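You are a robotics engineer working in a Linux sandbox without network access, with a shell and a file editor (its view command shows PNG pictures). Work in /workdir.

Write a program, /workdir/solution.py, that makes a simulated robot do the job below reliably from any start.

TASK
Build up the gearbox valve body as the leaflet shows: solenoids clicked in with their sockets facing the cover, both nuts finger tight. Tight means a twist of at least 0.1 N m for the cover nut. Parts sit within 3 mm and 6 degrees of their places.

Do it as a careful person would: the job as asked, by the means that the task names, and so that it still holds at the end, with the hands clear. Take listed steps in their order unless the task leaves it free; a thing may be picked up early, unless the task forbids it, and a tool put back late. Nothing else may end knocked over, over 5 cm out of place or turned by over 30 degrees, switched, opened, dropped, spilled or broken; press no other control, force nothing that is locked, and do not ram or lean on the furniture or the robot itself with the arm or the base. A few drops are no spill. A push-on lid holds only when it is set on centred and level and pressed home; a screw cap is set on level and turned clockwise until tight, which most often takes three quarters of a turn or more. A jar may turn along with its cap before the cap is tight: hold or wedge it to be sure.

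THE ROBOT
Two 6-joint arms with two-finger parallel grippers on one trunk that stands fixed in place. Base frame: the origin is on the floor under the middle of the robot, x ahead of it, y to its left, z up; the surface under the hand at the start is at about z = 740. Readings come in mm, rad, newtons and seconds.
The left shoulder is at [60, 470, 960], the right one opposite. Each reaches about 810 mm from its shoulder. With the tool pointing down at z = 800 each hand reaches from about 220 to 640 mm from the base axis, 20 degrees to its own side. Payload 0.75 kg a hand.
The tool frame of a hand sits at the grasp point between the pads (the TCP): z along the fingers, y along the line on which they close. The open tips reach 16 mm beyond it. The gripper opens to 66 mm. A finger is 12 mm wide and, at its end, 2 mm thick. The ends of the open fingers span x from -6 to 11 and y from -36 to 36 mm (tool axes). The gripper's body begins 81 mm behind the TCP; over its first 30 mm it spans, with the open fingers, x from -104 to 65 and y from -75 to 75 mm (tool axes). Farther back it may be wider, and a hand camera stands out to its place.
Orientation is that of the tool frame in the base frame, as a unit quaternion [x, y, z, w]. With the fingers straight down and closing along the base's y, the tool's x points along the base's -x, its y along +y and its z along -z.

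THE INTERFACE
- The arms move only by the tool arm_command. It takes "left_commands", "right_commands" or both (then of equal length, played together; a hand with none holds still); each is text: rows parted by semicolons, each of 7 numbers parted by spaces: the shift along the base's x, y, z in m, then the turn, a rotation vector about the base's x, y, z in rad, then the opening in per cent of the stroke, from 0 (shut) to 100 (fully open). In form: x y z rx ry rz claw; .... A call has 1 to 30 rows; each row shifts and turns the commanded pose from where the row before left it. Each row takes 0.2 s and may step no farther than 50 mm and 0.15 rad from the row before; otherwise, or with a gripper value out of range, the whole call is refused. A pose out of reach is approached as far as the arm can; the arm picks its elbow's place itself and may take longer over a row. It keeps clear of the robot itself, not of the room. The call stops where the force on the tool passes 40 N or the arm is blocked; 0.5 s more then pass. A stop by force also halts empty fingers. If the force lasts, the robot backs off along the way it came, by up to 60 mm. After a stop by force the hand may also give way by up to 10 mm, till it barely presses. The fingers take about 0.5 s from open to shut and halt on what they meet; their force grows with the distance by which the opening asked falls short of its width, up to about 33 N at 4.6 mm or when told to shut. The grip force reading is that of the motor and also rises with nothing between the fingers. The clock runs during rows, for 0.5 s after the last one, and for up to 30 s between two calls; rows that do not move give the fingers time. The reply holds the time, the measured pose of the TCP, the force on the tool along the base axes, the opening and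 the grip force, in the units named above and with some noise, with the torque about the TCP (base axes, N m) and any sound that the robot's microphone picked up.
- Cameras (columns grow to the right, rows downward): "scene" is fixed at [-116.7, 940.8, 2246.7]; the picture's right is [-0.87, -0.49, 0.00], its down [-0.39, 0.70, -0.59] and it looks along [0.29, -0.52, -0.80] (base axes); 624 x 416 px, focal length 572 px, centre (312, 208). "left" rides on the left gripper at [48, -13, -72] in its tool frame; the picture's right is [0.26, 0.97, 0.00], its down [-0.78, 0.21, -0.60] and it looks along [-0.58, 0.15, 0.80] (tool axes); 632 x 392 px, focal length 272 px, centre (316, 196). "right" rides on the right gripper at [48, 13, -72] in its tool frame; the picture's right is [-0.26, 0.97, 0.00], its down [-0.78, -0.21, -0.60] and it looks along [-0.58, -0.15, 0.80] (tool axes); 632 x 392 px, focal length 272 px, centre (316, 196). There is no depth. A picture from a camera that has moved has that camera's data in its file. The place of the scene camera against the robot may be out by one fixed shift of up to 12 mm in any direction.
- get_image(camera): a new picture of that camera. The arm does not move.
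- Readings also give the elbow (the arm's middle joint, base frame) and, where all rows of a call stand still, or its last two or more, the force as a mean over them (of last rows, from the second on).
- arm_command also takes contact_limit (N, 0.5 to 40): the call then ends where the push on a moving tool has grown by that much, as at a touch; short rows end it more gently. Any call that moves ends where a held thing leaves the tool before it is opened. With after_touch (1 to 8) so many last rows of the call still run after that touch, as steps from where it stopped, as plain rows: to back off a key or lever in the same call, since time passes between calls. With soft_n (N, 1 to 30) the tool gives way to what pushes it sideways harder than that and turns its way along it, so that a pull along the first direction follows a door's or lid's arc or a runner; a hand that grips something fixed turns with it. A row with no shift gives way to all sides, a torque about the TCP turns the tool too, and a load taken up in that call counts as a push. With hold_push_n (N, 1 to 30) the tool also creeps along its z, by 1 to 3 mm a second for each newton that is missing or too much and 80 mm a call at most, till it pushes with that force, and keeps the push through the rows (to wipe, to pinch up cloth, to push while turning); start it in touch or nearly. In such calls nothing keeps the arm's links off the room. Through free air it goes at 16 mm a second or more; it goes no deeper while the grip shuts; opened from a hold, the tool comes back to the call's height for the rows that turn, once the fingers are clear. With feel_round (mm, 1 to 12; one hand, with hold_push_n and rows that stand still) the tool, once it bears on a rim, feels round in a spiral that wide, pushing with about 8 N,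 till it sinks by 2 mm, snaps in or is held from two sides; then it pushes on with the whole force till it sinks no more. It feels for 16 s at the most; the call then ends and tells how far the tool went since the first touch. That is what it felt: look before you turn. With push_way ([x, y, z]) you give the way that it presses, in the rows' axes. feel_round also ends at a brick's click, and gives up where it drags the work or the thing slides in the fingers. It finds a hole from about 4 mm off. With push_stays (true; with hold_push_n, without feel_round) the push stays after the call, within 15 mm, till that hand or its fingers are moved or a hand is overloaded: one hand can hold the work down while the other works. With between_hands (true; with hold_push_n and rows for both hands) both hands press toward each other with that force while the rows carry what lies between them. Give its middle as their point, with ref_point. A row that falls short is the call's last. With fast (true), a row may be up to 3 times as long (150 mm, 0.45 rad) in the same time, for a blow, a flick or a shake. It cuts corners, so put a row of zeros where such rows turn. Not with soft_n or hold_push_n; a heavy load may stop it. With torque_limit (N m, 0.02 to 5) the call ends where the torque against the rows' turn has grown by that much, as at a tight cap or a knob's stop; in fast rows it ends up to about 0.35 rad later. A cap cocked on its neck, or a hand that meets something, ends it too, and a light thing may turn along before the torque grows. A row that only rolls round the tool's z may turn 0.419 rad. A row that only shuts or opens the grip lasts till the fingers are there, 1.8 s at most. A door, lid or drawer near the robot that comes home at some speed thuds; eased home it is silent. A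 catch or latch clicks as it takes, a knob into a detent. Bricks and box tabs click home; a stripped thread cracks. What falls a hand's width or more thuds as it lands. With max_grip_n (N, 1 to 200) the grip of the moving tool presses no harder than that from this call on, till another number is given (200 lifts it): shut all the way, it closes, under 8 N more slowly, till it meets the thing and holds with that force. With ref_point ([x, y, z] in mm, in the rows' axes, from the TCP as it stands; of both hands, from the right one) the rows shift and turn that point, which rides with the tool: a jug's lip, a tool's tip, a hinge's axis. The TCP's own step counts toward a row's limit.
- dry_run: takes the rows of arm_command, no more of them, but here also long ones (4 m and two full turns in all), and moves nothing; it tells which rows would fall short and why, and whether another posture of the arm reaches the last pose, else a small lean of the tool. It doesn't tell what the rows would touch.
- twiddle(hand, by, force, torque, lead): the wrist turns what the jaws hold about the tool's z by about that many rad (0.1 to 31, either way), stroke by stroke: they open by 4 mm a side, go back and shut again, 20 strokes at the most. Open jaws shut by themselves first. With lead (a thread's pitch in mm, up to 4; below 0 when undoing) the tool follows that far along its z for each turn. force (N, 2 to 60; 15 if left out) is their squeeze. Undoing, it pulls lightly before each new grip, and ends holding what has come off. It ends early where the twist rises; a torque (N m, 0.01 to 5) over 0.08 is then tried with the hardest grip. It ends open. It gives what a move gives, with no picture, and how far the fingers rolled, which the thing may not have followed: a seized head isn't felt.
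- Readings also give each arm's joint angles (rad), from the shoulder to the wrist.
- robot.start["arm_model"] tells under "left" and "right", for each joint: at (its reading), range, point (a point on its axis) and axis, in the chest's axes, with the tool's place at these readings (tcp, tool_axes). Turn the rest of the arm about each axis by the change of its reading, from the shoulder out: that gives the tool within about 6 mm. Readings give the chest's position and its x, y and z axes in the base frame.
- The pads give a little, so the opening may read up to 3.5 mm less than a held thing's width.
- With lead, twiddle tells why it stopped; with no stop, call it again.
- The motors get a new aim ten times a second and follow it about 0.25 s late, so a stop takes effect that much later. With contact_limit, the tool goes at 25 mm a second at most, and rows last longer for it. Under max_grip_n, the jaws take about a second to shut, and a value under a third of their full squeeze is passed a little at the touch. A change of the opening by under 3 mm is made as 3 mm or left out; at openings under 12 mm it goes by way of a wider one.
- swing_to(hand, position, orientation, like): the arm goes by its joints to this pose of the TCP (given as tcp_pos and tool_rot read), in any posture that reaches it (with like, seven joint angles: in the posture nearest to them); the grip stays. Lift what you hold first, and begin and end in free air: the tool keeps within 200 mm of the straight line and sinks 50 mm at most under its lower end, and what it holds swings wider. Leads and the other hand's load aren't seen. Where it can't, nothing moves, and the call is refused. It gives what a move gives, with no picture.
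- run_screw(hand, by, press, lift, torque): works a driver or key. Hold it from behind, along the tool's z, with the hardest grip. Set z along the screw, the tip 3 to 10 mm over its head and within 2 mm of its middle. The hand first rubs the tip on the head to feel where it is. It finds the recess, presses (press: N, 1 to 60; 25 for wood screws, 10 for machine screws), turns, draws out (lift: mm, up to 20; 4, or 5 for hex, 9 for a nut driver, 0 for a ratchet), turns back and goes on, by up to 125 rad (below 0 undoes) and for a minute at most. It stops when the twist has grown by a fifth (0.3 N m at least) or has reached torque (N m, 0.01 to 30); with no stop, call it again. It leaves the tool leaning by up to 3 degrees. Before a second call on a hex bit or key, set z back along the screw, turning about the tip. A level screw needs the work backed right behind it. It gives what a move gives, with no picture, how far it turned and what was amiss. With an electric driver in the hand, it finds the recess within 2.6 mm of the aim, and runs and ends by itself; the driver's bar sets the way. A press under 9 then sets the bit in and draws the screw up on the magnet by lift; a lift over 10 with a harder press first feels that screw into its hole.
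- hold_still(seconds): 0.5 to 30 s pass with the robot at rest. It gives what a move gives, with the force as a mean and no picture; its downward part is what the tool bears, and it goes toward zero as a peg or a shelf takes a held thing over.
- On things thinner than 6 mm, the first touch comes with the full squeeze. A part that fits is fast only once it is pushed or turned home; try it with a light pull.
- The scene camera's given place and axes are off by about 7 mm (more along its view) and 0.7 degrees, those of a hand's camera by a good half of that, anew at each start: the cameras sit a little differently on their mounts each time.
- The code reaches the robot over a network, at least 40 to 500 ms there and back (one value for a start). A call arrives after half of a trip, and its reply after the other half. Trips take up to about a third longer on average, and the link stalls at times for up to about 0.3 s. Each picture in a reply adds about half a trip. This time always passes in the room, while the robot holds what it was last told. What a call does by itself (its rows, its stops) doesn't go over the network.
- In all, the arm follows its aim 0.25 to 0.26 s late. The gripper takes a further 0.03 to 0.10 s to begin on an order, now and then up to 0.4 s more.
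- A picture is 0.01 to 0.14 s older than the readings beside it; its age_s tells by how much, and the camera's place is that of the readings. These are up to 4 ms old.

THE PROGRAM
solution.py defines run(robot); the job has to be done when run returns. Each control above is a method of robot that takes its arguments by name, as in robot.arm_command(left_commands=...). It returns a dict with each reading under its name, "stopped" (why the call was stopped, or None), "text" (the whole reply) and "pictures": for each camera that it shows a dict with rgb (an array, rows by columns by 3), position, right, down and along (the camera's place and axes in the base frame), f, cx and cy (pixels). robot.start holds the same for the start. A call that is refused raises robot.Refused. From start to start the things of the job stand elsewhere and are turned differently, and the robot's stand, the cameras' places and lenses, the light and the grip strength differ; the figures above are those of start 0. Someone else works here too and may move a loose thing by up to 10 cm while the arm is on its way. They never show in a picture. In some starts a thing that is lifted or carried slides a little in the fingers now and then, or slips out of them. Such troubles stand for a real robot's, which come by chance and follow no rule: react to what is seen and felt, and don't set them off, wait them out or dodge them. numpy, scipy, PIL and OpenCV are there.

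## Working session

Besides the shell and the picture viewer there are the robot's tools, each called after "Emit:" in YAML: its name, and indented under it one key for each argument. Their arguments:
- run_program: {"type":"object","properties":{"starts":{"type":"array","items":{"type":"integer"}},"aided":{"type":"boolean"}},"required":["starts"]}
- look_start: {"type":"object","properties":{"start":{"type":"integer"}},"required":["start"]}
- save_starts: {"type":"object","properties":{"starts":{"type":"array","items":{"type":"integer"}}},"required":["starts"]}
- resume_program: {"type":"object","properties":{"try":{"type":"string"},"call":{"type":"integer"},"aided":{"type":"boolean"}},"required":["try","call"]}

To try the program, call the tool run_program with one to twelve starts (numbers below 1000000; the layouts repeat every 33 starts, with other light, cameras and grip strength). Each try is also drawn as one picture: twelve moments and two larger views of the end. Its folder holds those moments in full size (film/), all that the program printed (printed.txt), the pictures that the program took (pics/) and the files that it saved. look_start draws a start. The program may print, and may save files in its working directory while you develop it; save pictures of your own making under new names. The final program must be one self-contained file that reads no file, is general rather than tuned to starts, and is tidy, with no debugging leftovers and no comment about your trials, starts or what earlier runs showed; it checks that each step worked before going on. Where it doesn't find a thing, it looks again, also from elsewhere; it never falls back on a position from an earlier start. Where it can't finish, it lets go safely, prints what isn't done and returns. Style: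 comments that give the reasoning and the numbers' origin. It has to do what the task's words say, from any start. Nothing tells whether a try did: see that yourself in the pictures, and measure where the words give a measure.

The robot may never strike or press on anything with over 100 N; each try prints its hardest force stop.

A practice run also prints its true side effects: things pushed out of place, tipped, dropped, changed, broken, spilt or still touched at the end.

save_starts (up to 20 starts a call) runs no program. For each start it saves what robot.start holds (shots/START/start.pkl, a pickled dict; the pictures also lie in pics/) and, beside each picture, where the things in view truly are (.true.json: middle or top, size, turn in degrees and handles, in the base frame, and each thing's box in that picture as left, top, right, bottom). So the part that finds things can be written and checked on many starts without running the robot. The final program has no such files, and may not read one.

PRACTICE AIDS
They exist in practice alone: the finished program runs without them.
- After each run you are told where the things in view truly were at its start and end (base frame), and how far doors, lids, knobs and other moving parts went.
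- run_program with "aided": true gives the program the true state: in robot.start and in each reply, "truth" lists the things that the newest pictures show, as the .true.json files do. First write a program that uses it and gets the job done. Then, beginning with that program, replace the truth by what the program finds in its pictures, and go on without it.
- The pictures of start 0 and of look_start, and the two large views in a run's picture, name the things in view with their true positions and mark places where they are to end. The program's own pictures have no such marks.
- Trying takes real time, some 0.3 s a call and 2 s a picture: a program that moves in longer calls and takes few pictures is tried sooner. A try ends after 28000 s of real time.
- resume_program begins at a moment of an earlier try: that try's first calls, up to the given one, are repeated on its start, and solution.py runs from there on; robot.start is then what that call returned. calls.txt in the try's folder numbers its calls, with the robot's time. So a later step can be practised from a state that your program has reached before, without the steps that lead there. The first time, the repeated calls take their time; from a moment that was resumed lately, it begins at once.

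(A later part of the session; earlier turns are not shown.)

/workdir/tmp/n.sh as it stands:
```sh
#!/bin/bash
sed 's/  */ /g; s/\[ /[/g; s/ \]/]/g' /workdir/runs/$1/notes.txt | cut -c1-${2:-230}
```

Emit:
run_program:
  starts: [3,4,7,9,10,21,25,26,27,28,29,32]
  aided: true

```text
start 3: the program ran to its end; ended at 1603 s after 1045 calls; force stops 0; side effects: none; picture: runs/030_start3/film.png
truly, at the start (base frame, mm): accumulator piston middle [646.0, -98.0, 752.0], turned -65.0 degrees; coil spring middle [396.0, -149.0, 762.0], turned -68.0 degrees; accumulator piston middle [556.0, -108.0, 752.0], turned -91.0 degrees; coil spring middle [415.0, -196.0, 762.0], turned -68.0 degrees; accumulator piston middle [501.0, -317.0, 752.0], turned -82.0 degrees; coil spring middle [377.0, -103.0, 762.0], turned -68.0 degrees; oil screen middle [325.0, -108.0, 766.0], turned -68.0 degrees; oil screen middle [340.0, -145.0, 766.0], turned -68.0 degrees; feed pipe middle [365.0, -207.0, 772.0], turned -68.0 degrees; accumulator cover middle [617.0, 391.0, 755.0], turned -97.0 degrees; shift solenoid middle [525.0, 393.0, 781.0], turned -127.0 degrees; shift solenoid middle [494.0, 354.0, 781.0], turned -127.0 degrees; shift solenoid middle [464.0, 314.0, 781.0], turned -127.0 degrees; shift solenoid middle [474.0, 432.0, 781.0], turned -127.0 degrees; shift solenoid middle [443.0, 393.0, 781.0], turned -127.0 degrees; shift solenoid middle [413.0, 353.0, 781.0], turned -127.0 degrees
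truly, at the end (base frame, mm): accumulator piston middle [675.0, -54.0, 755.0], turned -13.0 degrees; coil spring middle [395.0, -150.0, 762.0], turned -68.0 degrees; accumulator piston middle [458.0, 115.0, 788.0], turned -60.0 degrees; coil spring middle [414.0, -196.0, 762.0], turned -68.0 degrees; accumulator piston middle [458.0, 155.0, 788.0], turned -12.0 degrees; coil spring middle [376.0, -104.0, 762.0], turned -68.0 degrees; oil screen middle [493.0, 0.0, 788.0], turned -61.0 degrees; oil screen middle [493.0, -35.0, 788.0], turned -25.0 degrees; feed pipe middle [443.0, -18.0, 794.0], turned -90.0 degrees; accumulator cover middle [617.0, 391.0, 755.0], turned -97.0 degrees; shift solenoid middle [537.0, 185.0, 803.0], turned -90.0 degrees; shift solenoid middle [537.0, 17.0, 803.0], turned -90.0 degrees; shift solenoid middle [537.0, 59.0, 803.0], turned -90.0 degrees; shift solenoid middle [537.0, -25.0, 803.0], turned -90.0 degrees; shift solenoid middle [537.0, 101.0, 803.0], turned -90.0 degrees; shift solenoid middle [537.0, 143.0, 803.0], turned -90.0 degrees
se Trouble("none was found within reach")
<run_path>.Trouble: none was found within reach

start 4: the program ran to its end; ended at 1435 s after 861 calls; force stops 0; side effects: none; picture: runs/030_start4/film.png
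truly, at the start (base frame, mm): accumulator piston middle [568.0, -94.0, 752.0], turned -61.0 degrees; coil spring middle [405.0, -158.0, 762.0], turned -113.0 degrees; accumulator piston middle [511.0, -208.0, 752.0], turned -98.0 degrees; coil spring middle [385.0, -204.0, 762.0], turned -113.0 degrees; accumulator piston middle [634.0, -309.0, 752.0], turned -73.0 degrees; coil spring middle [424.0, -112.0, 762.0], turned -113.0 degrees; oil screen middle [384.0, -78.0, 766.0], turned -113.0 degrees; oil screen middle [368.0, -115.0, 766.0], turned -113.0 degrees; feed pipe middle [342.0, -177.0, 772.0], turned -113.0 degrees; accumulator cover middle [647.0, 368.0, 755.0], turned -69.0 degrees; shift solenoid middle [473.0, 425.0, 781.0], turned -90.0 degrees; shift solenoid middle [473.0, 375.0, 781.0], turned -90.0 degrees; shift solenoid middle [473.0, 325.0, 781.0], turned -90.0 degrees; shift solenoid middle [409.0, 424.0, 781.0], turned -90.0 degrees; shift solenoid middle [409.0, 374.0, 781.0], turned -90.0 degrees; shift solenoid middle [409.0, 324.0, 781.0], turned -90.0 degrees
truly, at the end (base frame, mm): oil screen middle [493.0, 0.0, 788.0], turned -93.0 degrees; oil screen middle [493.0, -35.0, 788.0], turned -84.0 degrees; feed pipe middle [443.0, -18.0, 794.0], turned -90.0 degrees; accumulator cover middle [458.0, 114.0, 807.0], turned -90.0 degrees; shift solenoid middle [537.0, 185.0, 803.0], turned -91.0 degrees; shift solenoid middle [537.0, 17.0, 803.0], turned -90.0 degrees; shift solenoid middle [537.0, 59.0, 803.0], turned -90.0 degrees; shift solenoid middle [537.0, -25.0, 803.0], turned -90.0 degrees; shift solenoid middle [537.0, 143.0, 803.0], turned -90.0 degrees; shift solenoid middle [537.0, 101.0, 803.0], turned -90.0 degrees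; cover nut middle [458.0, 37.0, 826.0], turned -82.0 degrees; solenoid holder middle [445.0, 374.0, 755.0], turned -90.0 degrees; spring holder middle [379.0, -150.0, 749.0], turned -113.0 degrees

start 7: the program ran to its end; ended at 1201 s after 799 calls; force stops 0; side effects: none; picture: runs/030_start7/film.png
truly, at the start (base frame, mm): accumulator piston middle [514.0, -257.0, 752.0], turned -97.0 degrees; coil spring middle [402.0, -297.0, 762.0], turned -65.0 degrees; accumulator piston middle [572.0, -229.0, 752.0], turned -76.0 degrees; coil spring middle [422.0, -343.0, 762.0], turned -65.0 degrees; accumulator piston middle [701.0, -271.0, 752.0], turned -69.0 degrees; coil spring middle [381.0, -252.0, 762.0], turned -65.0 degrees; oil screen middle [329.0, -259.0, 766.0], turned -65.0 degrees; oil screen middle [346.0, -296.0, 766.0], turned -65.0 degrees; feed pipe middle [374.0, -356.0, 772.0], turned -65.0 degrees; accumulator cover middle [669.0, 131.0, 755.0], turned -80.0 degrees; shift solenoid middle [474.0, 302.0, 781.0], turned -119.0 degrees; shift solenoid middle [449.0, 258.0, 781.0], turned -119.0 degrees; shift solenoid middle [425.0, 215.0, 781.0], turned -119.0 degrees; shift solenoid middle [418.0, 333.0, 781.0], turned -119.0 degrees; shift solenoid middle [393.0, 289.0, 781.0], turned -119.0 degrees; shift solenoid middle [369.0, 246.0, 781.0], turned -119.0 degrees
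truly, at the end (base frame, mm): oil screen middle [493.0, -100.0, 788.0], turned -63.0 degrees; oil screen middle [493.0, -135.0, 788.0], turned -80.0 degrees; feed pipe middle [443.0, -118.0, 794.0], turned 90.0 degrees; accumulator cover middle [458.0, 15.0, 807.0], turned -90.0 degrees; shift solenoid middle [537.0, -83.0, 803.0], turned -90.0 degrees; shift solenoid middle [537.0, 85.0, 803.0], turned -90.0 degrees; shift solenoid middle [537.0, -41.0, 803.0], turned -91.0 degrees; shift solenoid middle [537.0, -125.0, 803.0], turned -90.0 degrees; shift solenoid middle [537.0, 1.0, 803.0], turned -90.0 degrees; shift solenoid middle [537.0, 43.0, 803.0], turned -90.0 degrees; cover nut middle [458.0, 93.0, 826.0], turned -24.0 degrees; cover nut middle [787.0, -286.0, 746.0], turned -96.0 degrees; solenoid holder middle [421.0, 274.0, 755.0], turned -119.0 degrees; spring holder middle [375.0, -310.0, 749.0], turned -65.0 degrees; valve body leaflet middle [834.0, 14.0, 873.0], turned -93.0 degrees
se Trouble("none was found within reach")
<run_path>.Trouble: none was found within reach

start 9: the program ran to its end; ended at 1586 s after 912 calls; force stops 0; side effects: none; picture: runs/030_start9/film.png
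truly, at the start (base frame, mm): accumulator piston middle [609.0, -117.0, 752.0], turned -119.0 degrees; coil spring middle [491.0, -237.0, 762.0], turned -81.0 degrees; accumulator piston middle [585.0, -234.0, 752.0], turned -88.0 degrees; coil spring middle [499.0, -286.0, 762.0], turned -81.0 degrees; accumulator piston middle [573.0, -329.0, 752.0], turned -125.0 degrees; coil spring middle [483.0, -188.0, 762.0], turned -81.0 degrees; oil screen middle [431.0, -181.0, 766.0], turned -81.0 degrees; oil screen middle [438.0, -221.0, 766.0], turned -81.0 degrees; feed pipe middle [449.0, -287.0, 772.0], turned -81.0 degrees; accumulator cover middle [643.0, 373.0, 755.0], turned -119.0 degrees; shift solenoid middle [455.0, 403.0, 781.0], turned -117.0 degrees; shift solenoid middle [433.0, 358.0, 781.0], turned -117.0 degrees; shift solenoid middle [410.0, 313.0, 781.0], turned -117.0 degrees; shift solenoid middle [398.0, 431.0, 781.0], turned -117.0 degrees; shift solenoid middle [376.0, 387.0, 781.0], turned -117.0 degrees; shift solenoid middle [353.0, 342.0, 781.0], turned -117.0 degrees
truly, at the end (base frame, mm): oil screen middle [493.0, 0.0, 788.0], turned -21.0 degrees; oil screen middle [493.0, -35.0, 788.0], turned -20.0 degrees; feed pipe middle [443.0, -18.0, 794.0], turned -90.0 degrees; accumulator cover middle [458.0, 115.0, 807.0], turned 90.0 degrees; shift solenoid middle [537.0, 17.0, 803.0], turned -90.0 degrees; shift solenoid middle [537.0, 185.0, 803.0], turned -90.0 degrees; shift solenoid middle [537.0, 59.0, 803.0], turned -89.0 degrees; shift solenoid middle [537.0, -25.0, 803.0], turned -90.0 degrees; shift solenoid middle [537.0, 101.0, 803.0], turned -90.0 degrees; shift solenoid middle [537.0, 143.0, 803.0], turned -90.0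 degrees; cover nut middle [458.0, 37.0, 826.0], turned -81.0 degrees; cover nut middle [458.0, 193.0, 826.0], turned -86.0 degrees; solenoid holder middle [405.0, 371.0, 755.0], turned -118.0 degrees; spring holder middle [464.0, -242.0, 749.0], turned -80.0 degrees

start 10: the program ran to its end; ended at 1568 s after 965 calls; force stops 0; side effects: none; picture: runs/030_start10/film.png
truly, at the start (base frame, mm): accumulator piston middle [558.0, -140.0, 752.0], turned -55.0 degrees; coil spring middle [420.0, -241.0, 762.0], turned -96.0 degrees; accumulator piston middle [615.0, -86.0, 752.0], turned -64.0 degrees; coil spring middle [414.0, -291.0, 762.0], turned -96.0 degrees; accumulator piston middle [676.0, -293.0, 752.0], turned -78.0 degrees; coil spring middle [425.0, -192.0, 762.0], turned -96.0 degrees; oil screen middle [377.0, -171.0, 766.0], turned -96.0 degrees; oil screen middle [373.0, -211.0, 766.0], turned -96.0 degrees; feed pipe middle [365.0, -278.0, 772.0], turned -96.0 degrees; accumulator cover middle [593.0, 395.0, 755.0], turned -122.0 degrees; shift solenoid middle [435.0, 441.0, 781.0], turned -83.0 degrees; shift solenoid middle [441.0, 391.0, 781.0], turned -83.0 degrees; shift solenoid middle [447.0, 342.0, 781.0], turned -83.0 degrees; shift solenoid middle [371.0, 433.0, 781.0], turned -83.0 degrees; shift solenoid middle [377.0, 383.0, 781.0], turned -83.0 degrees; shift solenoid middle [384.0, 334.0, 781.0], turned -83.0 degrees
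truly, at the end (base frame, mm): oil screen middle [493.0, 0.0, 788.0], turned -147.0 degrees; oil screen middle [493.0, -35.0, 788.0], turned -34.0 degrees; feed pipe middle [443.0, -18.0, 794.0], turned -90.0 degrees; accumulator cover middle [457.0, 115.0, 807.0], turned 90.0 degrees; shift solenoid middle [537.0, 185.0, 803.0], turned -91.0 degrees; shift solenoid middle [537.0, 17.0, 803.0], turned -90.0 degrees; shift solenoid middle [537.0, 59.0, 803.0], turned -90.0 degrees; shift solenoid middle [537.0, -25.0, 803.0], turned -90.0 degrees; shift solenoid middle [537.0, 143.0, 803.0], turned -90.0 degrees; shift solenoid middle [537.0, 101.0, 803.0], turned -90.0 degrees; cover nut middle [458.0, 37.0, 826.0], turned -26.0 degrees; solenoid holder middle [413.0, 388.0, 755.0], turned -83.0 degrees; spring holder middle [391.0, -242.0, 749.0], turned -96.0 degrees

start 21: the program ran to its end; ended at 1824 s after 965 calls; force stops 0; side effects: none; picture: runs/030_start21/film.png
truly, at the start (base frame, mm): accumulator piston middle [628.0, -88.0, 752.0], turned -117.0 degrees; coil spring middle [462.0, -217.0, 762.0], turned -59.0 degrees; accumulator piston middle [578.0, -232.0, 752.0], turned -94.0 degrees; coil spring middle [488.0, -260.0, 762.0], turned -59.0 degrees; accumulator piston middle [560.0, -309.0, 752.0], turned -77.0 degrees; coil spring middle [436.0, -174.0, 762.0], turned -59.0 degrees; oil screen middle [386.0, -187.0, 766.0], turned -59.0 degrees; oil screen middle [406.0, -221.0, 766.0], turned -59.0 degrees; feed pipe middle [441.0, -279.0, 772.0], turned -59.0 degrees; accumulator cover middle [614.0, 324.0, 755.0], turned -76.0 degrees; shift solenoid middle [447.0, 407.0, 781.0], turned -83.0 degrees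; shift solenoid middle [453.0, 357.0, 781.0], turned -83.0 degrees; shift solenoid middle [459.0, 307.0, 781.0], turned -83.0 degrees; shift solenoid middle [383.0, 399.0, 781.0], turned -83.0 degrees; shift solenoid middle [389.0, 349.0, 781.0], turned -83.0 degrees; shift solenoid middle [396.0, 300.0, 781.0], turned -83.0 degrees
truly, at the end (base frame, mm): oil screen middle [493.0, 0.0, 788.0], turned 0.0 degrees; oil screen middle [493.0, -35.0, 788.0], turned 0.0 degrees; feed pipe middle [443.0, -18.0, 794.0], turned 90.0 degrees; accumulator cover middle [458.0, 115.0, 807.0], turned -90.0 degrees; shift solenoid middle [537.0, 17.0, 803.0], turned -90.0 degrees; shift solenoid middle [537.0, 185.0, 803.0], turned -90.0 degrees; shift solenoid middle [537.0, 59.0, 803.0], turned -90.0 degrees; shift solenoid middle [537.0, -25.0, 803.0], turned -90.0 degrees; shift solenoid middle [537.0, 143.0, 803.0], turned -90.0 degrees; shift solenoid middle [537.0, 101.0, 803.0], turned -90.0 degrees; cover nut middle [458.0, 37.0, 826.0], turned -81.0 degrees; cover nut middle [458.0, 193.0, 826.0], turned -7.0 degrees; solenoid holder middle [426.0, 354.0, 755.0], turned -83.0 degrees; spring holder middle [439.0, -230.0, 749.0], turned -60.0 degrees

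start 25: the program ran to its end; ended at 1358 s after 895 calls; force stops 0; side effects: none; picture: runs/030_start25/film.png
truly, at the start (base frame, mm): accumulator piston middle [593.0, -140.0, 752.0], turned -98.0 degrees; coil spring middle [469.0, -180.0, 762.0], turned -103.0 degrees; accumulator piston middle [692.0, -167.0, 752.0], turned -75.0 degrees; coil spring middle [458.0, -229.0, 762.0], turned -103.0 degrees; accumulator piston middle [663.0, -300.0, 752.0], turned -106.0 degrees; coil spring middle [480.0, -131.0, 762.0], turned -103.0 degrees; oil screen middle [434.0, -106.0, 766.0], turned -103.0 degrees; oil screen middle [425.0, -145.0, 766.0], turned -103.0 degrees; feed pipe middle [411.0, -210.0, 772.0], turned -103.0 degrees; accumulator cover middle [559.0, 389.0, 755.0], turned -111.0 degrees; shift solenoid middle [421.0, 417.0, 781.0], turned -82.0 degrees; shift solenoid middle [428.0, 367.0, 781.0], turned -82.0 degrees; shift solenoid middle [435.0, 318.0, 781.0], turned -82.0 degrees; shift solenoid middle [358.0, 408.0, 781.0], turned -82.0 degrees; shift solenoid middle [364.0, 358.0, 781.0], turned -82.0 degrees; shift solenoid middle [371.0, 309.0, 781.0], turned -82.0 degrees
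truly, at the end (base frame, mm): oil screen middle [493.0, 0.0, 788.0], turned -57.0 degrees; oil screen middle [493.0, -35.0, 788.0], turned -69.0 degrees; feed pipe middle [443.0, -18.0, 794.0], turned -90.0 degrees; accumulator cover middle [457.0, 115.0, 807.0], turned 90.0 degrees; shift solenoid middle [537.0, 185.0, 803.0], turned -90.0 degrees; shift solenoid middle [537.0, 17.0, 803.0], turned -90.0 degrees; shift solenoid middle [537.0, 59.0, 803.0], turned -90.0 degrees; shift solenoid middle [537.0, -25.0, 803.0], turned -89.0 degrees; shift solenoid middle [537.0, 143.0, 803.0], turned -90.0 degrees; shift solenoid middle [537.0, 101.0, 803.0], turned -90.0 degrees; cover nut middle [458.0, 37.0, 826.0], turned -84.0 degrees; cover nut middle [458.0, 193.0, 826.0], turned -69.0 degrees; solenoid holder middle [399.0, 364.0, 755.0], turned -82.0 degrees; spring holder middle [445.0, -174.0, 749.0], turned -103.0 degrees

start 26: the program ran to its end; ended at 1406 s after 888 calls; force stops 0; side effects: none; picture: runs/030_start26/film.png
truly, at the start (base frame, mm): accumulator piston middle [513.0, -131.0, 752.0], turned -55.0 degrees; coil spring middle [397.0, -229.0, 762.0], turned -104.0 degrees; accumulator piston middle [627.0, -110.0, 752.0], turned -112.0 degrees; coil spring middle [384.0, -278.0, 762.0], turned -104.0 degrees; accumulator piston middle [504.0, -202.0, 752.0], turned -66.0 degrees; coil spring middle [409.0, -181.0, 762.0], turned -104.0 degrees; oil screen middle [364.0, -154.0, 766.0], turned -104.0 degrees; oil screen middle [354.0, -193.0, 766.0], turned -104.0 degrees; feed pipe middle [338.0, -258.0, 772.0], turned -104.0 degrees; accumulator cover middle [622.0, 276.0, 755.0], turned -67.0 degrees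; shift solenoid middle [494.0, 438.0, 781.0], turned -115.0 degrees; shift solenoid middle [473.0, 393.0, 781.0], turned -115.0 degrees; shift solenoid middle [452.0, 348.0, 781.0], turned -115.0 degrees; shift solenoid middle [436.0, 465.0, 781.0], turned -115.0 degrees; shift solenoid middle [415.0, 420.0, 781.0], turned -115.0 degrees; shift solenoid middle [394.0, 375.0, 781.0], turned -115.0 degrees
truly, at the end (base frame, mm): oil screen middle [493.0, 0.0, 788.0], turned -148.0 degrees; oil screen middle [493.0, -35.0, 788.0], turned -163.0 degrees; feed pipe middle [443.0, -18.0, 794.0], turned -90.0 degrees; accumulator cover middle [457.0, 115.0, 807.0], turned -90.0 degrees; shift solenoid middle [537.0, 17.0, 803.0], turned -90.0 degrees; shift solenoid middle [537.0, 185.0, 803.0], turned -90.0 degrees; shift solenoid middle [537.0, 59.0, 803.0], turned -90.0 degrees; shift solenoid middle [537.0, -25.0, 803.0], turned -89.0 degrees; shift solenoid middle [537.0, 101.0, 803.0], turned -90.0 degrees; shift solenoid middle [537.0, 143.0, 803.0], turned -90.0 degrees; cover nut middle [458.0, 37.0, 826.0], turned -25.0 degrees; solenoid holder middle [443.0, 405.0, 755.0], turned -115.0 degrees; spring holder middle [369.0, -226.0, 749.0], turned -105.0 degrees

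start 27: the program ran to its end; ended at 1190 s after 735 calls; force stops 0; side effects: none; picture: runs/030_start27/film.png
truly, at the start (base frame, mm): accumulator piston middle [626.0, -183.0, 752.0], turned -71.0 degrees; coil spring middle [408.0, -295.0, 762.0], turned -102.0 degrees; accumulator piston middle [525.0, -287.0, 752.0], turned -89.0 degrees; coil spring middle [398.0, -344.0, 762.0], turned -102.0 degrees; accumulator piston middle [588.0, -360.0, 752.0], turned -62.0 degrees; coil spring middle [418.0, -246.0, 762.0], turned -102.0 degrees; oil screen middle [372.0, -221.0, 766.0], turned -102.0 degrees; oil screen middle [364.0, -260.0, 766.0], turned -102.0 degrees; feed pipe middle [351.0, -326.0, 772.0], turned -102.0 degrees; accumulator cover middle [654.0, 295.0, 755.0], turned -68.0 degrees; shift solenoid middle [437.0, 311.0, 781.0], turned -88.0 degrees; shift solenoid middle [439.0, 261.0, 781.0], turned -88.0 degrees; shift solenoid middle [440.0, 211.0, 781.0], turned -88.0 degrees; shift solenoid middle [373.0, 309.0, 781.0], turned -88.0 degrees; shift solenoid middle [375.0, 259.0, 781.0], turned -88.0 degrees; shift solenoid middle [376.0, 209.0, 781.0], turned -88.0 degrees
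truly, at the end (base frame, mm): oil screen middle [493.0, -135.0, 788.0], turned -116.0 degrees; feed pipe middle [443.0, -118.0, 794.0], turned -90.0 degrees; accumulator cover middle [458.0, 15.0, 807.0], turned -90.0 degrees; shift solenoid middle [537.0, 85.0, 803.0], turned -90.0 degrees; shift solenoid middle [537.0, -41.0, 803.0], turned -89.0 degrees; shift solenoid middle [537.0, -125.0, 803.0], turned -90.0 degrees; shift solenoid middle [537.0, 43.0, 803.0], turned -90.0 degrees; shift solenoid middle [537.0, 1.0, 803.0], turned -90.0 degrees; cover nut middle [458.0, -63.0, 826.0], turned -111.0 degrees; cover nut middle [458.0, 93.0, 826.0], turned -28.0 degrees; solenoid holder middle [410.0, 261.0, 755.0], turned -89.0 degrees; spring holder middle [383.0, -290.0, 749.0], turned -101.0 degrees

start 28: the program ran to its end; ended at 1713 s after 1156 calls; force stops 0; side effects: none; picture: runs/030_start28/film.png
truly, at the start (base frame, mm): accumulator piston middle [566.0, -142.0, 752.0], turned -77.0 degrees; coil spring middle [453.0, -242.0, 762.0], turned -113.0 degrees; accumulator piston middle [560.0, -198.0, 752.0], turned -95.0 degrees; coil spring middle [433.0, -288.0, 762.0], turned -113.0 degrees; accumulator piston middle [545.0, -311.0, 752.0], turned -79.0 degrees; coil spring middle [473.0, -197.0, 762.0], turned -113.0 degrees; oil screen middle [433.0, -163.0, 766.0], turned -113.0 degrees; oil screen middle [417.0, -200.0, 766.0], turned -113.0 degrees; feed pipe middle [390.0, -261.0, 772.0], turned -113.0 degrees; accumulator cover middle [614.0, 332.0, 755.0], turned -90.0 degrees; shift solenoid middle [448.0, 452.0, 781.0], turned -56.0 degrees; shift solenoid middle [476.0, 410.0, 781.0], turned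 -56.0 degrees; shift solenoid middle [504.0, 369.0, 781.0], turned -56.0 degrees; shift solenoid middle [395.0, 416.0, 781.0], turned -56.0 degrees; shift solenoid middle [423.0, 375.0, 781.0], turned -56.0 degrees; shift solenoid middle [450.0, 333.0, 781.0], turned -56.0 degrees
truly, at the end (base frame, mm): oil screen middle [493.0, 0.0, 788.0], turned -56.0 degrees; oil screen middle [493.0, -34.0, 788.0], turned -83.0 degrees; feed pipe middle [443.0, -18.0, 794.0], turned -90.0 degrees; accumulator cover middle [458.0, 116.0, 807.0], turned -90.0 degrees; shift solenoid middle [537.0, 185.0, 803.0], turned -91.0 degrees; shift solenoid middle [537.0, -25.0, 803.0], turned -90.0 degrees; shift solenoid middle [537.0, 143.0, 803.0], turned -90.0 degrees; cover nut middle [490.0, -19.0, 799.0], turned 16.0 degrees; valve body leaflet middle [779.0, 56.0, 873.0], turned -85.0 degrees; spring holder middle [429.0, -234.0, 749.0], turned -113.0 degrees; solenoid holder middle [449.0, 395.0, 755.0], turned -57.0 degrees
se Trouble("none was found within reach")
<run_path>.Trouble: none was found within reach

start 29: the program ran to its end; ended at 1431 s after 906 calls; force stops 0; side effects: none; picture: runs/030_start29/film.png
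truly, at the start (base frame, mm): accumulator piston middle [632.0, -87.0, 752.0], turned -61.0 degrees; coil spring middle [384.0, -163.0, 762.0], turned -105.0 degrees; accumulator piston middle [559.0, -195.0, 752.0], turned -117.0 degrees; coil spring middle [371.0, -211.0, 762.0], turned -105.0 degrees; accumulator piston middle [590.0, -253.0, 752.0], turned -107.0 degrees; coil spring middle [397.0, -114.0, 762.0], turned -105.0 degrees; oil screen middle [353.0, -87.0, 766.0], turned -105.0 degrees; oil screen middle [343.0, -125.0, 766.0], turned -105.0 degrees; feed pipe middle [325.0, -190.0, 772.0], turned -105.0 degrees; accumulator cover middle [651.0, 269.0, 755.0], turned -62.0 degrees; shift solenoid middle [453.0, 424.0, 781.0], turned -109.0 degrees; shift solenoid middle [437.0, 377.0, 781.0], turned -109.0 degrees; shift solenoid middle [420.0, 330.0, 781.0], turned -109.0 degrees; shift solenoid middle [393.0, 446.0, 781.0], turned -109.0 degrees; shift solenoid middle [376.0, 399.0, 781.0], turned -109.0 degrees; shift solenoid middle [360.0, 351.0, 781.0], turned -109.0 degrees
truly, at the end (base frame, mm): oil screen middle [493.0, 0.0, 788.0], turned -91.0 degrees; oil screen middle [493.0, -35.0, 788.0], turned -164.0 degrees; feed pipe middle [443.0, -18.0, 794.0], turned -90.0 degrees; accumulator cover middle [458.0, 115.0, 807.0], turned -90.0 degrees; shift solenoid middle [537.0, 17.0, 803.0], turned -90.0 degrees; shift solenoid middle [537.0, 185.0, 803.0], turned -90.0 degrees; shift solenoid middle [537.0, 59.0, 803.0], turned -90.0 degrees; shift solenoid middle [537.0, -25.0, 803.0], turned -90.0 degrees; shift solenoid middle [537.0, 101.0, 803.0], turned -90.0 degrees; shift solenoid middle [537.0, 143.0, 803.0], turned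 -90.0 degrees; cover nut middle [458.0, 193.0, 826.0], turned -6.0 degrees; cover nut middle [458.0, 37.0, 826.0], turned -62.0 degrees; solenoid holder middle [409.0, 387.0, 755.0], turned -109.0 degrees; spring holder middle [359.0, -156.0, 749.0], turned -105.0 degrees

start 32: the program ran to its end; ended at 1235 s after 790 calls; force stops 0; side effects: none; picture: runs/030_start32/film.png
truly, at the start (base frame, mm): accumulator piston middle [644.0, -100.0, 752.0], turned -106.0 degrees; coil spring middle [395.0, -111.0, 762.0], turned -55.0 degrees; accumulator piston middle [565.0, -129.0, 752.0], turned -113.0 degrees; coil spring middle [424.0, -152.0, 762.0], turned -55.0 degrees; accumulator piston middle [529.0, -212.0, 752.0], turned -99.0 degrees; coil spring middle [366.0, -71.0, 762.0], turned -55.0 degrees; oil screen middle [316.0, -87.0, 766.0], turned -55.0 degrees; oil screen middle [339.0, -120.0, 766.0], turned -55.0 degrees; feed pipe middle [378.0, -175.0, 772.0], turned -55.0 degrees; accumulator cover middle [663.0, 368.0, 755.0], turned -90.0 degrees; shift solenoid middle [453.0, 419.0, 781.0], turned -67.0 degrees; shift solenoid middle [472.0, 373.0, 781.0], turned -67.0 degrees; shift solenoid middle [492.0, 327.0, 781.0], turned -67.0 degrees; shift solenoid middle [394.0, 394.0, 781.0], turned -67.0 degrees; shift solenoid middle [413.0, 348.0, 781.0], turned -67.0 degrees; shift solenoid middle [433.0, 302.0, 781.0], turned -67.0 degrees
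truly, at the end (base frame, mm): oil screen middle [493.0, 0.0, 788.0], turned -39.0 degrees; oil screen middle [493.0, -35.0, 788.0], turned -116.0 degrees; feed pipe middle [443.0, -18.0, 794.0], turned -90.0 degrees; accumulator cover middle [458.0, 115.0, 807.0], turned -90.0 degrees; shift solenoid middle [537.0, 185.0, 803.0], turned -90.0 degrees; shift solenoid middle [537.0, 17.0, 803.0], turned -90.0 degrees; shift solenoid middle [537.0, 59.0, 803.0], turned -90.0 degrees; shift solenoid middle [537.0, -25.0, 803.0], turned -90.0 degrees; shift solenoid middle [537.0, 143.0, 803.0], turned -90.0 degrees; shift solenoid middle [537.0, 101.0, 803.0], turned -90.0 degrees; cover nut middle [458.0, 193.0, 826.0], turned -68.0 degrees; cover nut middle [458.0, 37.0, 826.0], turned -83.0 degrees; solenoid holder middle [444.0, 363.0, 755.0], turned -67.0 degrees; spring holder middle [374.0, -126.0, 749.0], turned -54.0 degrees
```

```bash
cd /workdir; tmp/n.sh 030_start3 260 | awk '/^piston/{c++} c>=3' | grep -v "^ \(at\|slide\|body\) " | head -60
```

```text
piston grey right stop [-165. -40.] [0. 15. 0. 0.] 6.51 45.0 60.0 call 442 
 pick 445 86 0.91 [0.91] [-0.39 -0.31 -0.32 0.06 -0.07 -0.05]
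 width 28.0 [-0.38 -0.32 -0.5 0. 0.14 -0.01]
 hold 453 85 0.92 [-0.13 -0.03 0.5 0.04 -0.21 -0.1] 85 0.92 [-0.17 -0.04 0.59 0.02 -0.29 -0.24]
 set down [-0.24 0.88 -0.25 0.4 -0.12 -0.01]
piston grey left [-34.2 35.1] [0. 0. 0. 0.] 1.79 -120.0 -45.0 call 457 
 pick 460 85 0.93 [0.93] [0.14 1.42 0.96 0. 0.01 0.01]
 width 28.0 [0.72 0.05 -1.49 0. -0.05 0.1]
 hold 466 83 0.9 [-0.35 -0. 0.18 0.03 -0.13 0.05] 84 0.89 [0.39 -0.25 -1.02 0.03 2.2 -0.55]
 over 0 [-0.6 0.1 0.06 0.09 0.09 0.15] 530.37
 inside [-0.45 -0.05 -5.96 0.05 -0.12 -0.12] [-1.4 2.2 5.]
 hold 471 76 0.82 [0.06 -0.03 -0.08 0.01 0.16 -0.03] 77 0.83 [0.08 -0.04 -0.18 0.01 0.52 -0.14]
 foot [-0.5 0.05 -5.89] -5.96
 down [-0.15 -0.27 1.97 -0.21 0.08 -0.12] [0.7 0.6 5.3]
 press 5.0 [-0.4 0.01 0.07 -0.22 0.08 -0.04] [1.7 -1. 7.2] 28.0
 press 10.0 [-0.53 0.02 -1.52 -0.18 0.19 -0.05] [2.4 -0.9 11.] 28.0
 press 15.0 [-0.38 -0.05 -1.77 -0.01 0.23 0.01] [-2.3 1.9 17.1] 28.0
 misfit 479 62 0.9 0.9 [-0.19 0.5 6.33 -0.01 -0.32 -0.07] 0.55
 tamp 6.33 25 0.0 0.0
 press 6.25 [0.05 0.12 -0.36 -0.09 -0.17 0.18] [-0.1 0.6 6.8] 23.2
 press 12.5 [0.14 0.12 -0.66 -0.09 -0.17 0.18] [-1.5 1.3 16.1] 23.2
 press 18.75 [0.34 -0.14 -0.85 -0.01 0.05 0.2] [0.1 0.2 20.1] 23.2
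 press 25.0 [0.39 -0.05 -1.29 -0.12 0.09 0.19] [-0.7 0.4 23.5] 23.2
 misfit 489 66 0.99 0.99 [0.03 0.16 0.81 0.08 0.04 -0.02] 0.59
piston grey right stop [-165. 40.] [0. 35. 0. 0.] 10.83 30.0 105.0 call 489 
 pick 492 80 0.9 [0.9] [0.13 0.89 -0.6 0.05 -0.04 0.39]
 width 28.8 [-1.99 0.59 -1.97 0.09 0.13 -0.05]
 #499 t=715.9 arm_command stopped in row 8 (right hand): the held thing left the tool; the commanded pose is now the measured one ['stopped in row 8 (right hand): the held thing left the tool; the commanded pose is now the measured one']
ASTRAY it slipped out of the fingers
search right [('pis', 'gre', 2, 0.23, 57, -126, 82, False), ('pis', 'gre', 2, 1.41, 182, -133, -102, True)] 0
search right [] 1
search right [('pis', 'gre', 2, 0.28, 171, -133, -90, False), ('pis', 'gre', 2, 0.25, 182, -134, -102, False)] 1
search right [('pis', 'gre', 2, 0.68, -126, -321, -66, True), ('pis', 'gre', 2, 0.28, 171, -133, -90, False), ('pis', 'gre', 2, 0.25, 182, -134, -102, False)] 0
piston grey right stop [-165. 67.02] [-10. 90. 50. 30.04] 21.78 0.0 0.0 call 545 turnover
 pick 547 21 0.2 [0.2] [1.12 3.61 -0.51 0.01 0. -3.85]
 pick 547 21 0.2 [0.2] [1.19 3.69 -0.47 0.02 0.01 -4.2]
 pick 547 19 0.18 [0.] [1.48 3.84 -0.41 0.03 0.01 -2.6]
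ASTRAY it is no longer where it was
search right [] 1
search right [] 1
search right [('pis', 'gre', 2, 0.37, -126, -320, -66, False)] 1
search right [('pis', 'gre', 2, 0.42, -126, -320, -66, False)] 1
search right [('pis', 'gre', 2, 0.42, -126, -320, -66, False), ('pis', 'gre', 2, 0.3, 183, -134, -103, False)] 1
search right [('pis', 'gre', 2, 0.6, -126, -321, -67, True), ('pis', 'gre', 2, 0.3, 183, -134, -103, False)] 0
piston grey right stop [-165. 66.41] [-20. 90. 45. 25.05] 21.32 0.0 0.0 call 607 turnover
 pick 609 18 0.2 [0.] [1.56 3.19 0.01 -0.01 -0.01 -0.27]
 pick 609 26 0.29 [0.29] [5.06 4.45 -0.37 -0.01 -0.01 -0.97]
 pick 609 27 0.3 [0.3] [5.07 4.45 -0.29 -0.01 -0.01 -0.88]
ASTRAY it is no longer where it was
search right [] 1
search right [] 1
search right [] 1
search right [] 1
search right [('pis', 'gre', 2, 0.23, 170, -133, -84, False), ('pis', 'gre', 2, 0.32, 182, -134, -102, False)] 1
search right [('pis', 'gre', 2, 0.23, 170, -133, -84, False), ('pis', 'gre', 2, 0.32, 182, -134, -102, False)] 1
search right [('pis', 'gre', 2, 0.23, 170, -133, -84, False), ('pis', 'gre', 2, 0.32, 182, -134, -102, False)] 1
search right [('pis', 'gre', 2, 0.23, 170, -133, -84, False), ('pis', 'gre', 2, 0.7, 185, -133, -104, True), ('pis', 'gre', 2, 0.52, 189, -115, -100, False), ('pis', 'gre', 2, 0.21, 371, -107, 133, False)] 0
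search right [] 1
search right [] 1
search right [] 1
```

```bash
cd /workdir; tmp/n.sh 030_start7 330 | grep "^search" | head -3;  tmp/n.sh 030_start7 300 | awk '/^nut/{c++} c>=1' | grep -v "^ \(at\|slide\|body\|open\|shut\) " | head -50
```

```text
search left [('sol', 'ora', 0, 1.41, True), ('sol', 'blu', 0, 1.6, True), ('sol', 'blu', 0, 1.44, True), ('sol', 'gre', 0, 1.03, True), ('sol', 'yel', 0, 0.93, True), ('sol', 'yel', 0, 0.95, True), ('cov', 'gre', 0, 0.58, True)] 0
search right [('scr', 'bla', 0, 1.13, True), ('scr', 'bla', 0, 0.95, True), ('pip', 'bra', 0, 0.25, False), ('spr', 'red', 0, 1.48, True), ('spr', 'whi', 0, 1.35, True), ('spr', 'pur', 0, 0.57, True), ('pip', 'bra', 0, 0.58, True), ('pis', 'gre', 0, 1.64, True), ('pis', 'gre', 0, 1.33, True), ('pis', 'gre', 0, 1.49, True), ('nut
search right [('nut', 'bra', 0, 2.16, 295, -266, 54, True), ('nut', 'bra', 1, 0.83, 293, -264, 0, False), ('nut', 'bra', 2, 0.21, 290, -267, -7, False), ('nut', 'bra', 2, 0.29, 288, -267, -97, False), ('nut', 'bra', 2, 0.38, 291, -264, 99, False), ('nut', 'bra', 2, 0.24, 292, -266, 134, False)] 0
nut brass right stop [-165. 120.] [0. 30. 0. 0.] 6.99 0.0 90.0 call 607 
 pick 610 42 1.0 [1.] [-0.24 -0.21 -0.58 -0. 0.01 0.22]
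 width 12.1 [1.17 -0.37 1.06 0.13 -0.14 -0.1]
 hold 617 46 0.92 [-0.94 0.04 -0.18 -0. 0.03 0.06] 46 0.92 [-1.18 -0.02 0.23 0. 0.45 0.1]
 set down [1.63 0.98 0.4 0.49 -0.34 -0.36]
nut brass left [-34.2 113.1] [0. 0. 0. 0.] 0.06 -120.0 -45.0 call 621 
 pick 625 47 0.92 [0.92] [2.37 3.53 0.72 -0. 0. -0.33]
 width 12.1 [-1.05 0.36 -0.75 -0.1 0.15 0.05]
 hold 633 42 0.88 [0.25 -0.02 -0.01 0. -0.09 0.02] 42 0.88 [0.47 -0.08 -0.36 0. -0.12 0.06]
 over 0 [0.58 0.16 0.65 0.01 -0.06 -0.08] 547.29
 on [0.56 -0.32 -1.01] 0.02 [2.5 -1.8 12.2] [0.16, 0.19, -0.02] 12.1
 forth [1.45 -0.99 -1.39] -2.61 [-1. 2.5 6.9] [0.15, 0.24, 0.0] 12.1
 pull [-0.67 -0.04 1.89] -2.61 [6.2 -6.3 -17.7] [-0.2, -0.21, -0.05] 12.1
 #681 t=1034.5 arm_command stopped in row 24 (left hand): the torque grew by the amount asked; the commanded pose is now the measured one ['stopped in row 24 (left hand): the torque grew by the amount asked; the commanded pose is now the measured one']
 tight? -1.34 [0.15, 0.12, 0.24] 12.8 12.1
 misfit 686 49 0.96 0.96 [-0.03 0.19 0.42 -0.18 -0.02 5.95] 1.15
nut brass right stop [-165. 0.] [0. 50. 0. -4.] 25.59 -15.0 90.0 call 686 
 pick 691 38 0.9 [0.9] [1.22 0.51 -0.36 0. 0.01 3.35]
 #694 t=1059.6 arm_command None ['right hand out of reach, approached as far as the arm can: row 1 (row 1: joint 2 at its end (1 is at the shoulder); short by 4.0 mm and 0.017 rad)']
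 width 0.0 [0.61 -0.19 2.11 0.14 -0.79 0.03]
 width 0.0 [-2.28 0.18 -1.4 -0.39 0.16 0.2]
 width 0.0 [0.92 -1.09 1.24 0.21 -0.35 -0.51]
ASTRAY the fingers closed at 0 mm
search right [('nut', 'bra', 0, 2.16, 295, -266, 54, True), ('nut', 'bra', 1, 0.83, 293, -264, 0, False), ('nut', 'bra', 2, 0.21, 290, -267, -7, False), ('nut', 'bra', 2, 0.29, 288, -267, -97, False), ('nut', 'bra', 2, 0.38, 291, -264, 99, False), ('nut', 'bra', 2, 0.24, 292, -266, 134, False)] 0
search right [('nut', 'bra', 2, 0.32, -20, -44, -143, False), ('nut', 'bra', 2, 0.31, 95, -81, -65, False), ('nut', 'bra', 2, 0.3, -20, -97, -136, False), ('nut', 'bra', 2, 0.34, 73, 76, 149, False), ('nut', 'bra', 2, 0.27, 73, 19, -32, False), ('nut', 'bra', 0, 0.29, 293, -267, 54, False), ('nut', 
search right [('nut', 'bra', 2, 0.32, -20, -44, -143, False), ('nut', 'bra', 2, 0.31, 95, -81, -65, False), ('nut', 'bra', 2, 0.3, -20, -97, -136, False), ('nut', 'bra', 2, 0.34, 73, 76, 149, False), ('nut', 'bra', 2, 0.27, 73, 19, -32, False), ('nut', 'bra', 0, 0.46, 294, -266, 60, False), ('nut', 
search right [('nut', 'bra', 2, 0.24, 0, -98, -124, False), ('nut', 'bra', 2, 0.26, -20, -45, -145, False), ('nut', 'bra', 2, 0.22, -20, -98, -129, False), ('nut', 'bra', 2, 0.21, 93, -82, -67, False), ('nut', 'bra', 2, 0.32, 72, 75, 150, False), ('nut', 'bra', 2, 0.25, 72, 75, -41, False), ('nut', 
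search right [('nut', 'bra', 2, 0.24, 0, -98, -124, False), ('nut', 'bra', 2, 0.26, -20, -45, -145, False), ('nut', 'bra', 2, 0.22, -20, -98, -129, False), ('nut', 'bra', 2, 0.21, 93, -82, -67, False), ('nut', 'bra', 2, 0.32, 72, 75, 150, False), ('nut', 'bra', 2, 0.25, 72, 75, -41, False), ('nut', 
search right [('nut', 'bra', 2, 0.38, 11, -91, -53, False), ('nut', 'bra', 2, 0.35, 1, -97, -155, False), ('nut', 'bra', 2, 0.28, -19, -45, -145, False), ('nut', 'bra', 2, 0.27, -20, -98, -141, False), ('nut', 'bra', 2, 0.26, 93, -83, -58, False), ('nut', 'bra', 2, 0.34, 72, 20, -28, False), ('nut',
search right [('nut', 'bra', 2, 0.38, 11, -91, -53, False), ('nut', 'bra', 2, 0.35, 1, -97, -155, False), ('nut', 'bra', 2, 0.28, -19, -45, -145, False), ('nut', 'bra', 2, 0.27, -20, -98, -141, False), ('nut', 'bra', 2, 0.26, 93, -83, -58, False), ('nut', 'bra', 2, 0.34, 72, 20, -28, False), ('nut',
search right [('nut', 'bra', 2, 0.38, 11, -91, -53, False), ('nut', 'bra', 2, 0.35, 1, -97, -155, False), ('nut', 'bra', 2, 0.28, -19, -45, -145, False), ('nut', 'bra', 2, 0.27, -20, -98, -141, False), ('nut', 'bra', 2, 0.26, 93, -83, -58, False), ('nut', 'bra', 2, 0.34, 72, 20, -28, False), ('nut',
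Traceback (most recent call last):
 File "solution.py", line 1691, in run
 try: _run(_Rec(robot))
 ~~~~^^^^^^^^^^^^^
 File "solution.py", line 1659, in run
 job.fit(seat)
 ~~~~~~~^^^^^^
 File "solution.py", line 1620, in fit
 carry = self.choose(seat)
 File "solution.py", line 1613, in choose
 raise Trouble("none was found within reach")
<run_path>.Trouble: none was found within reach

cpu 72.91
```

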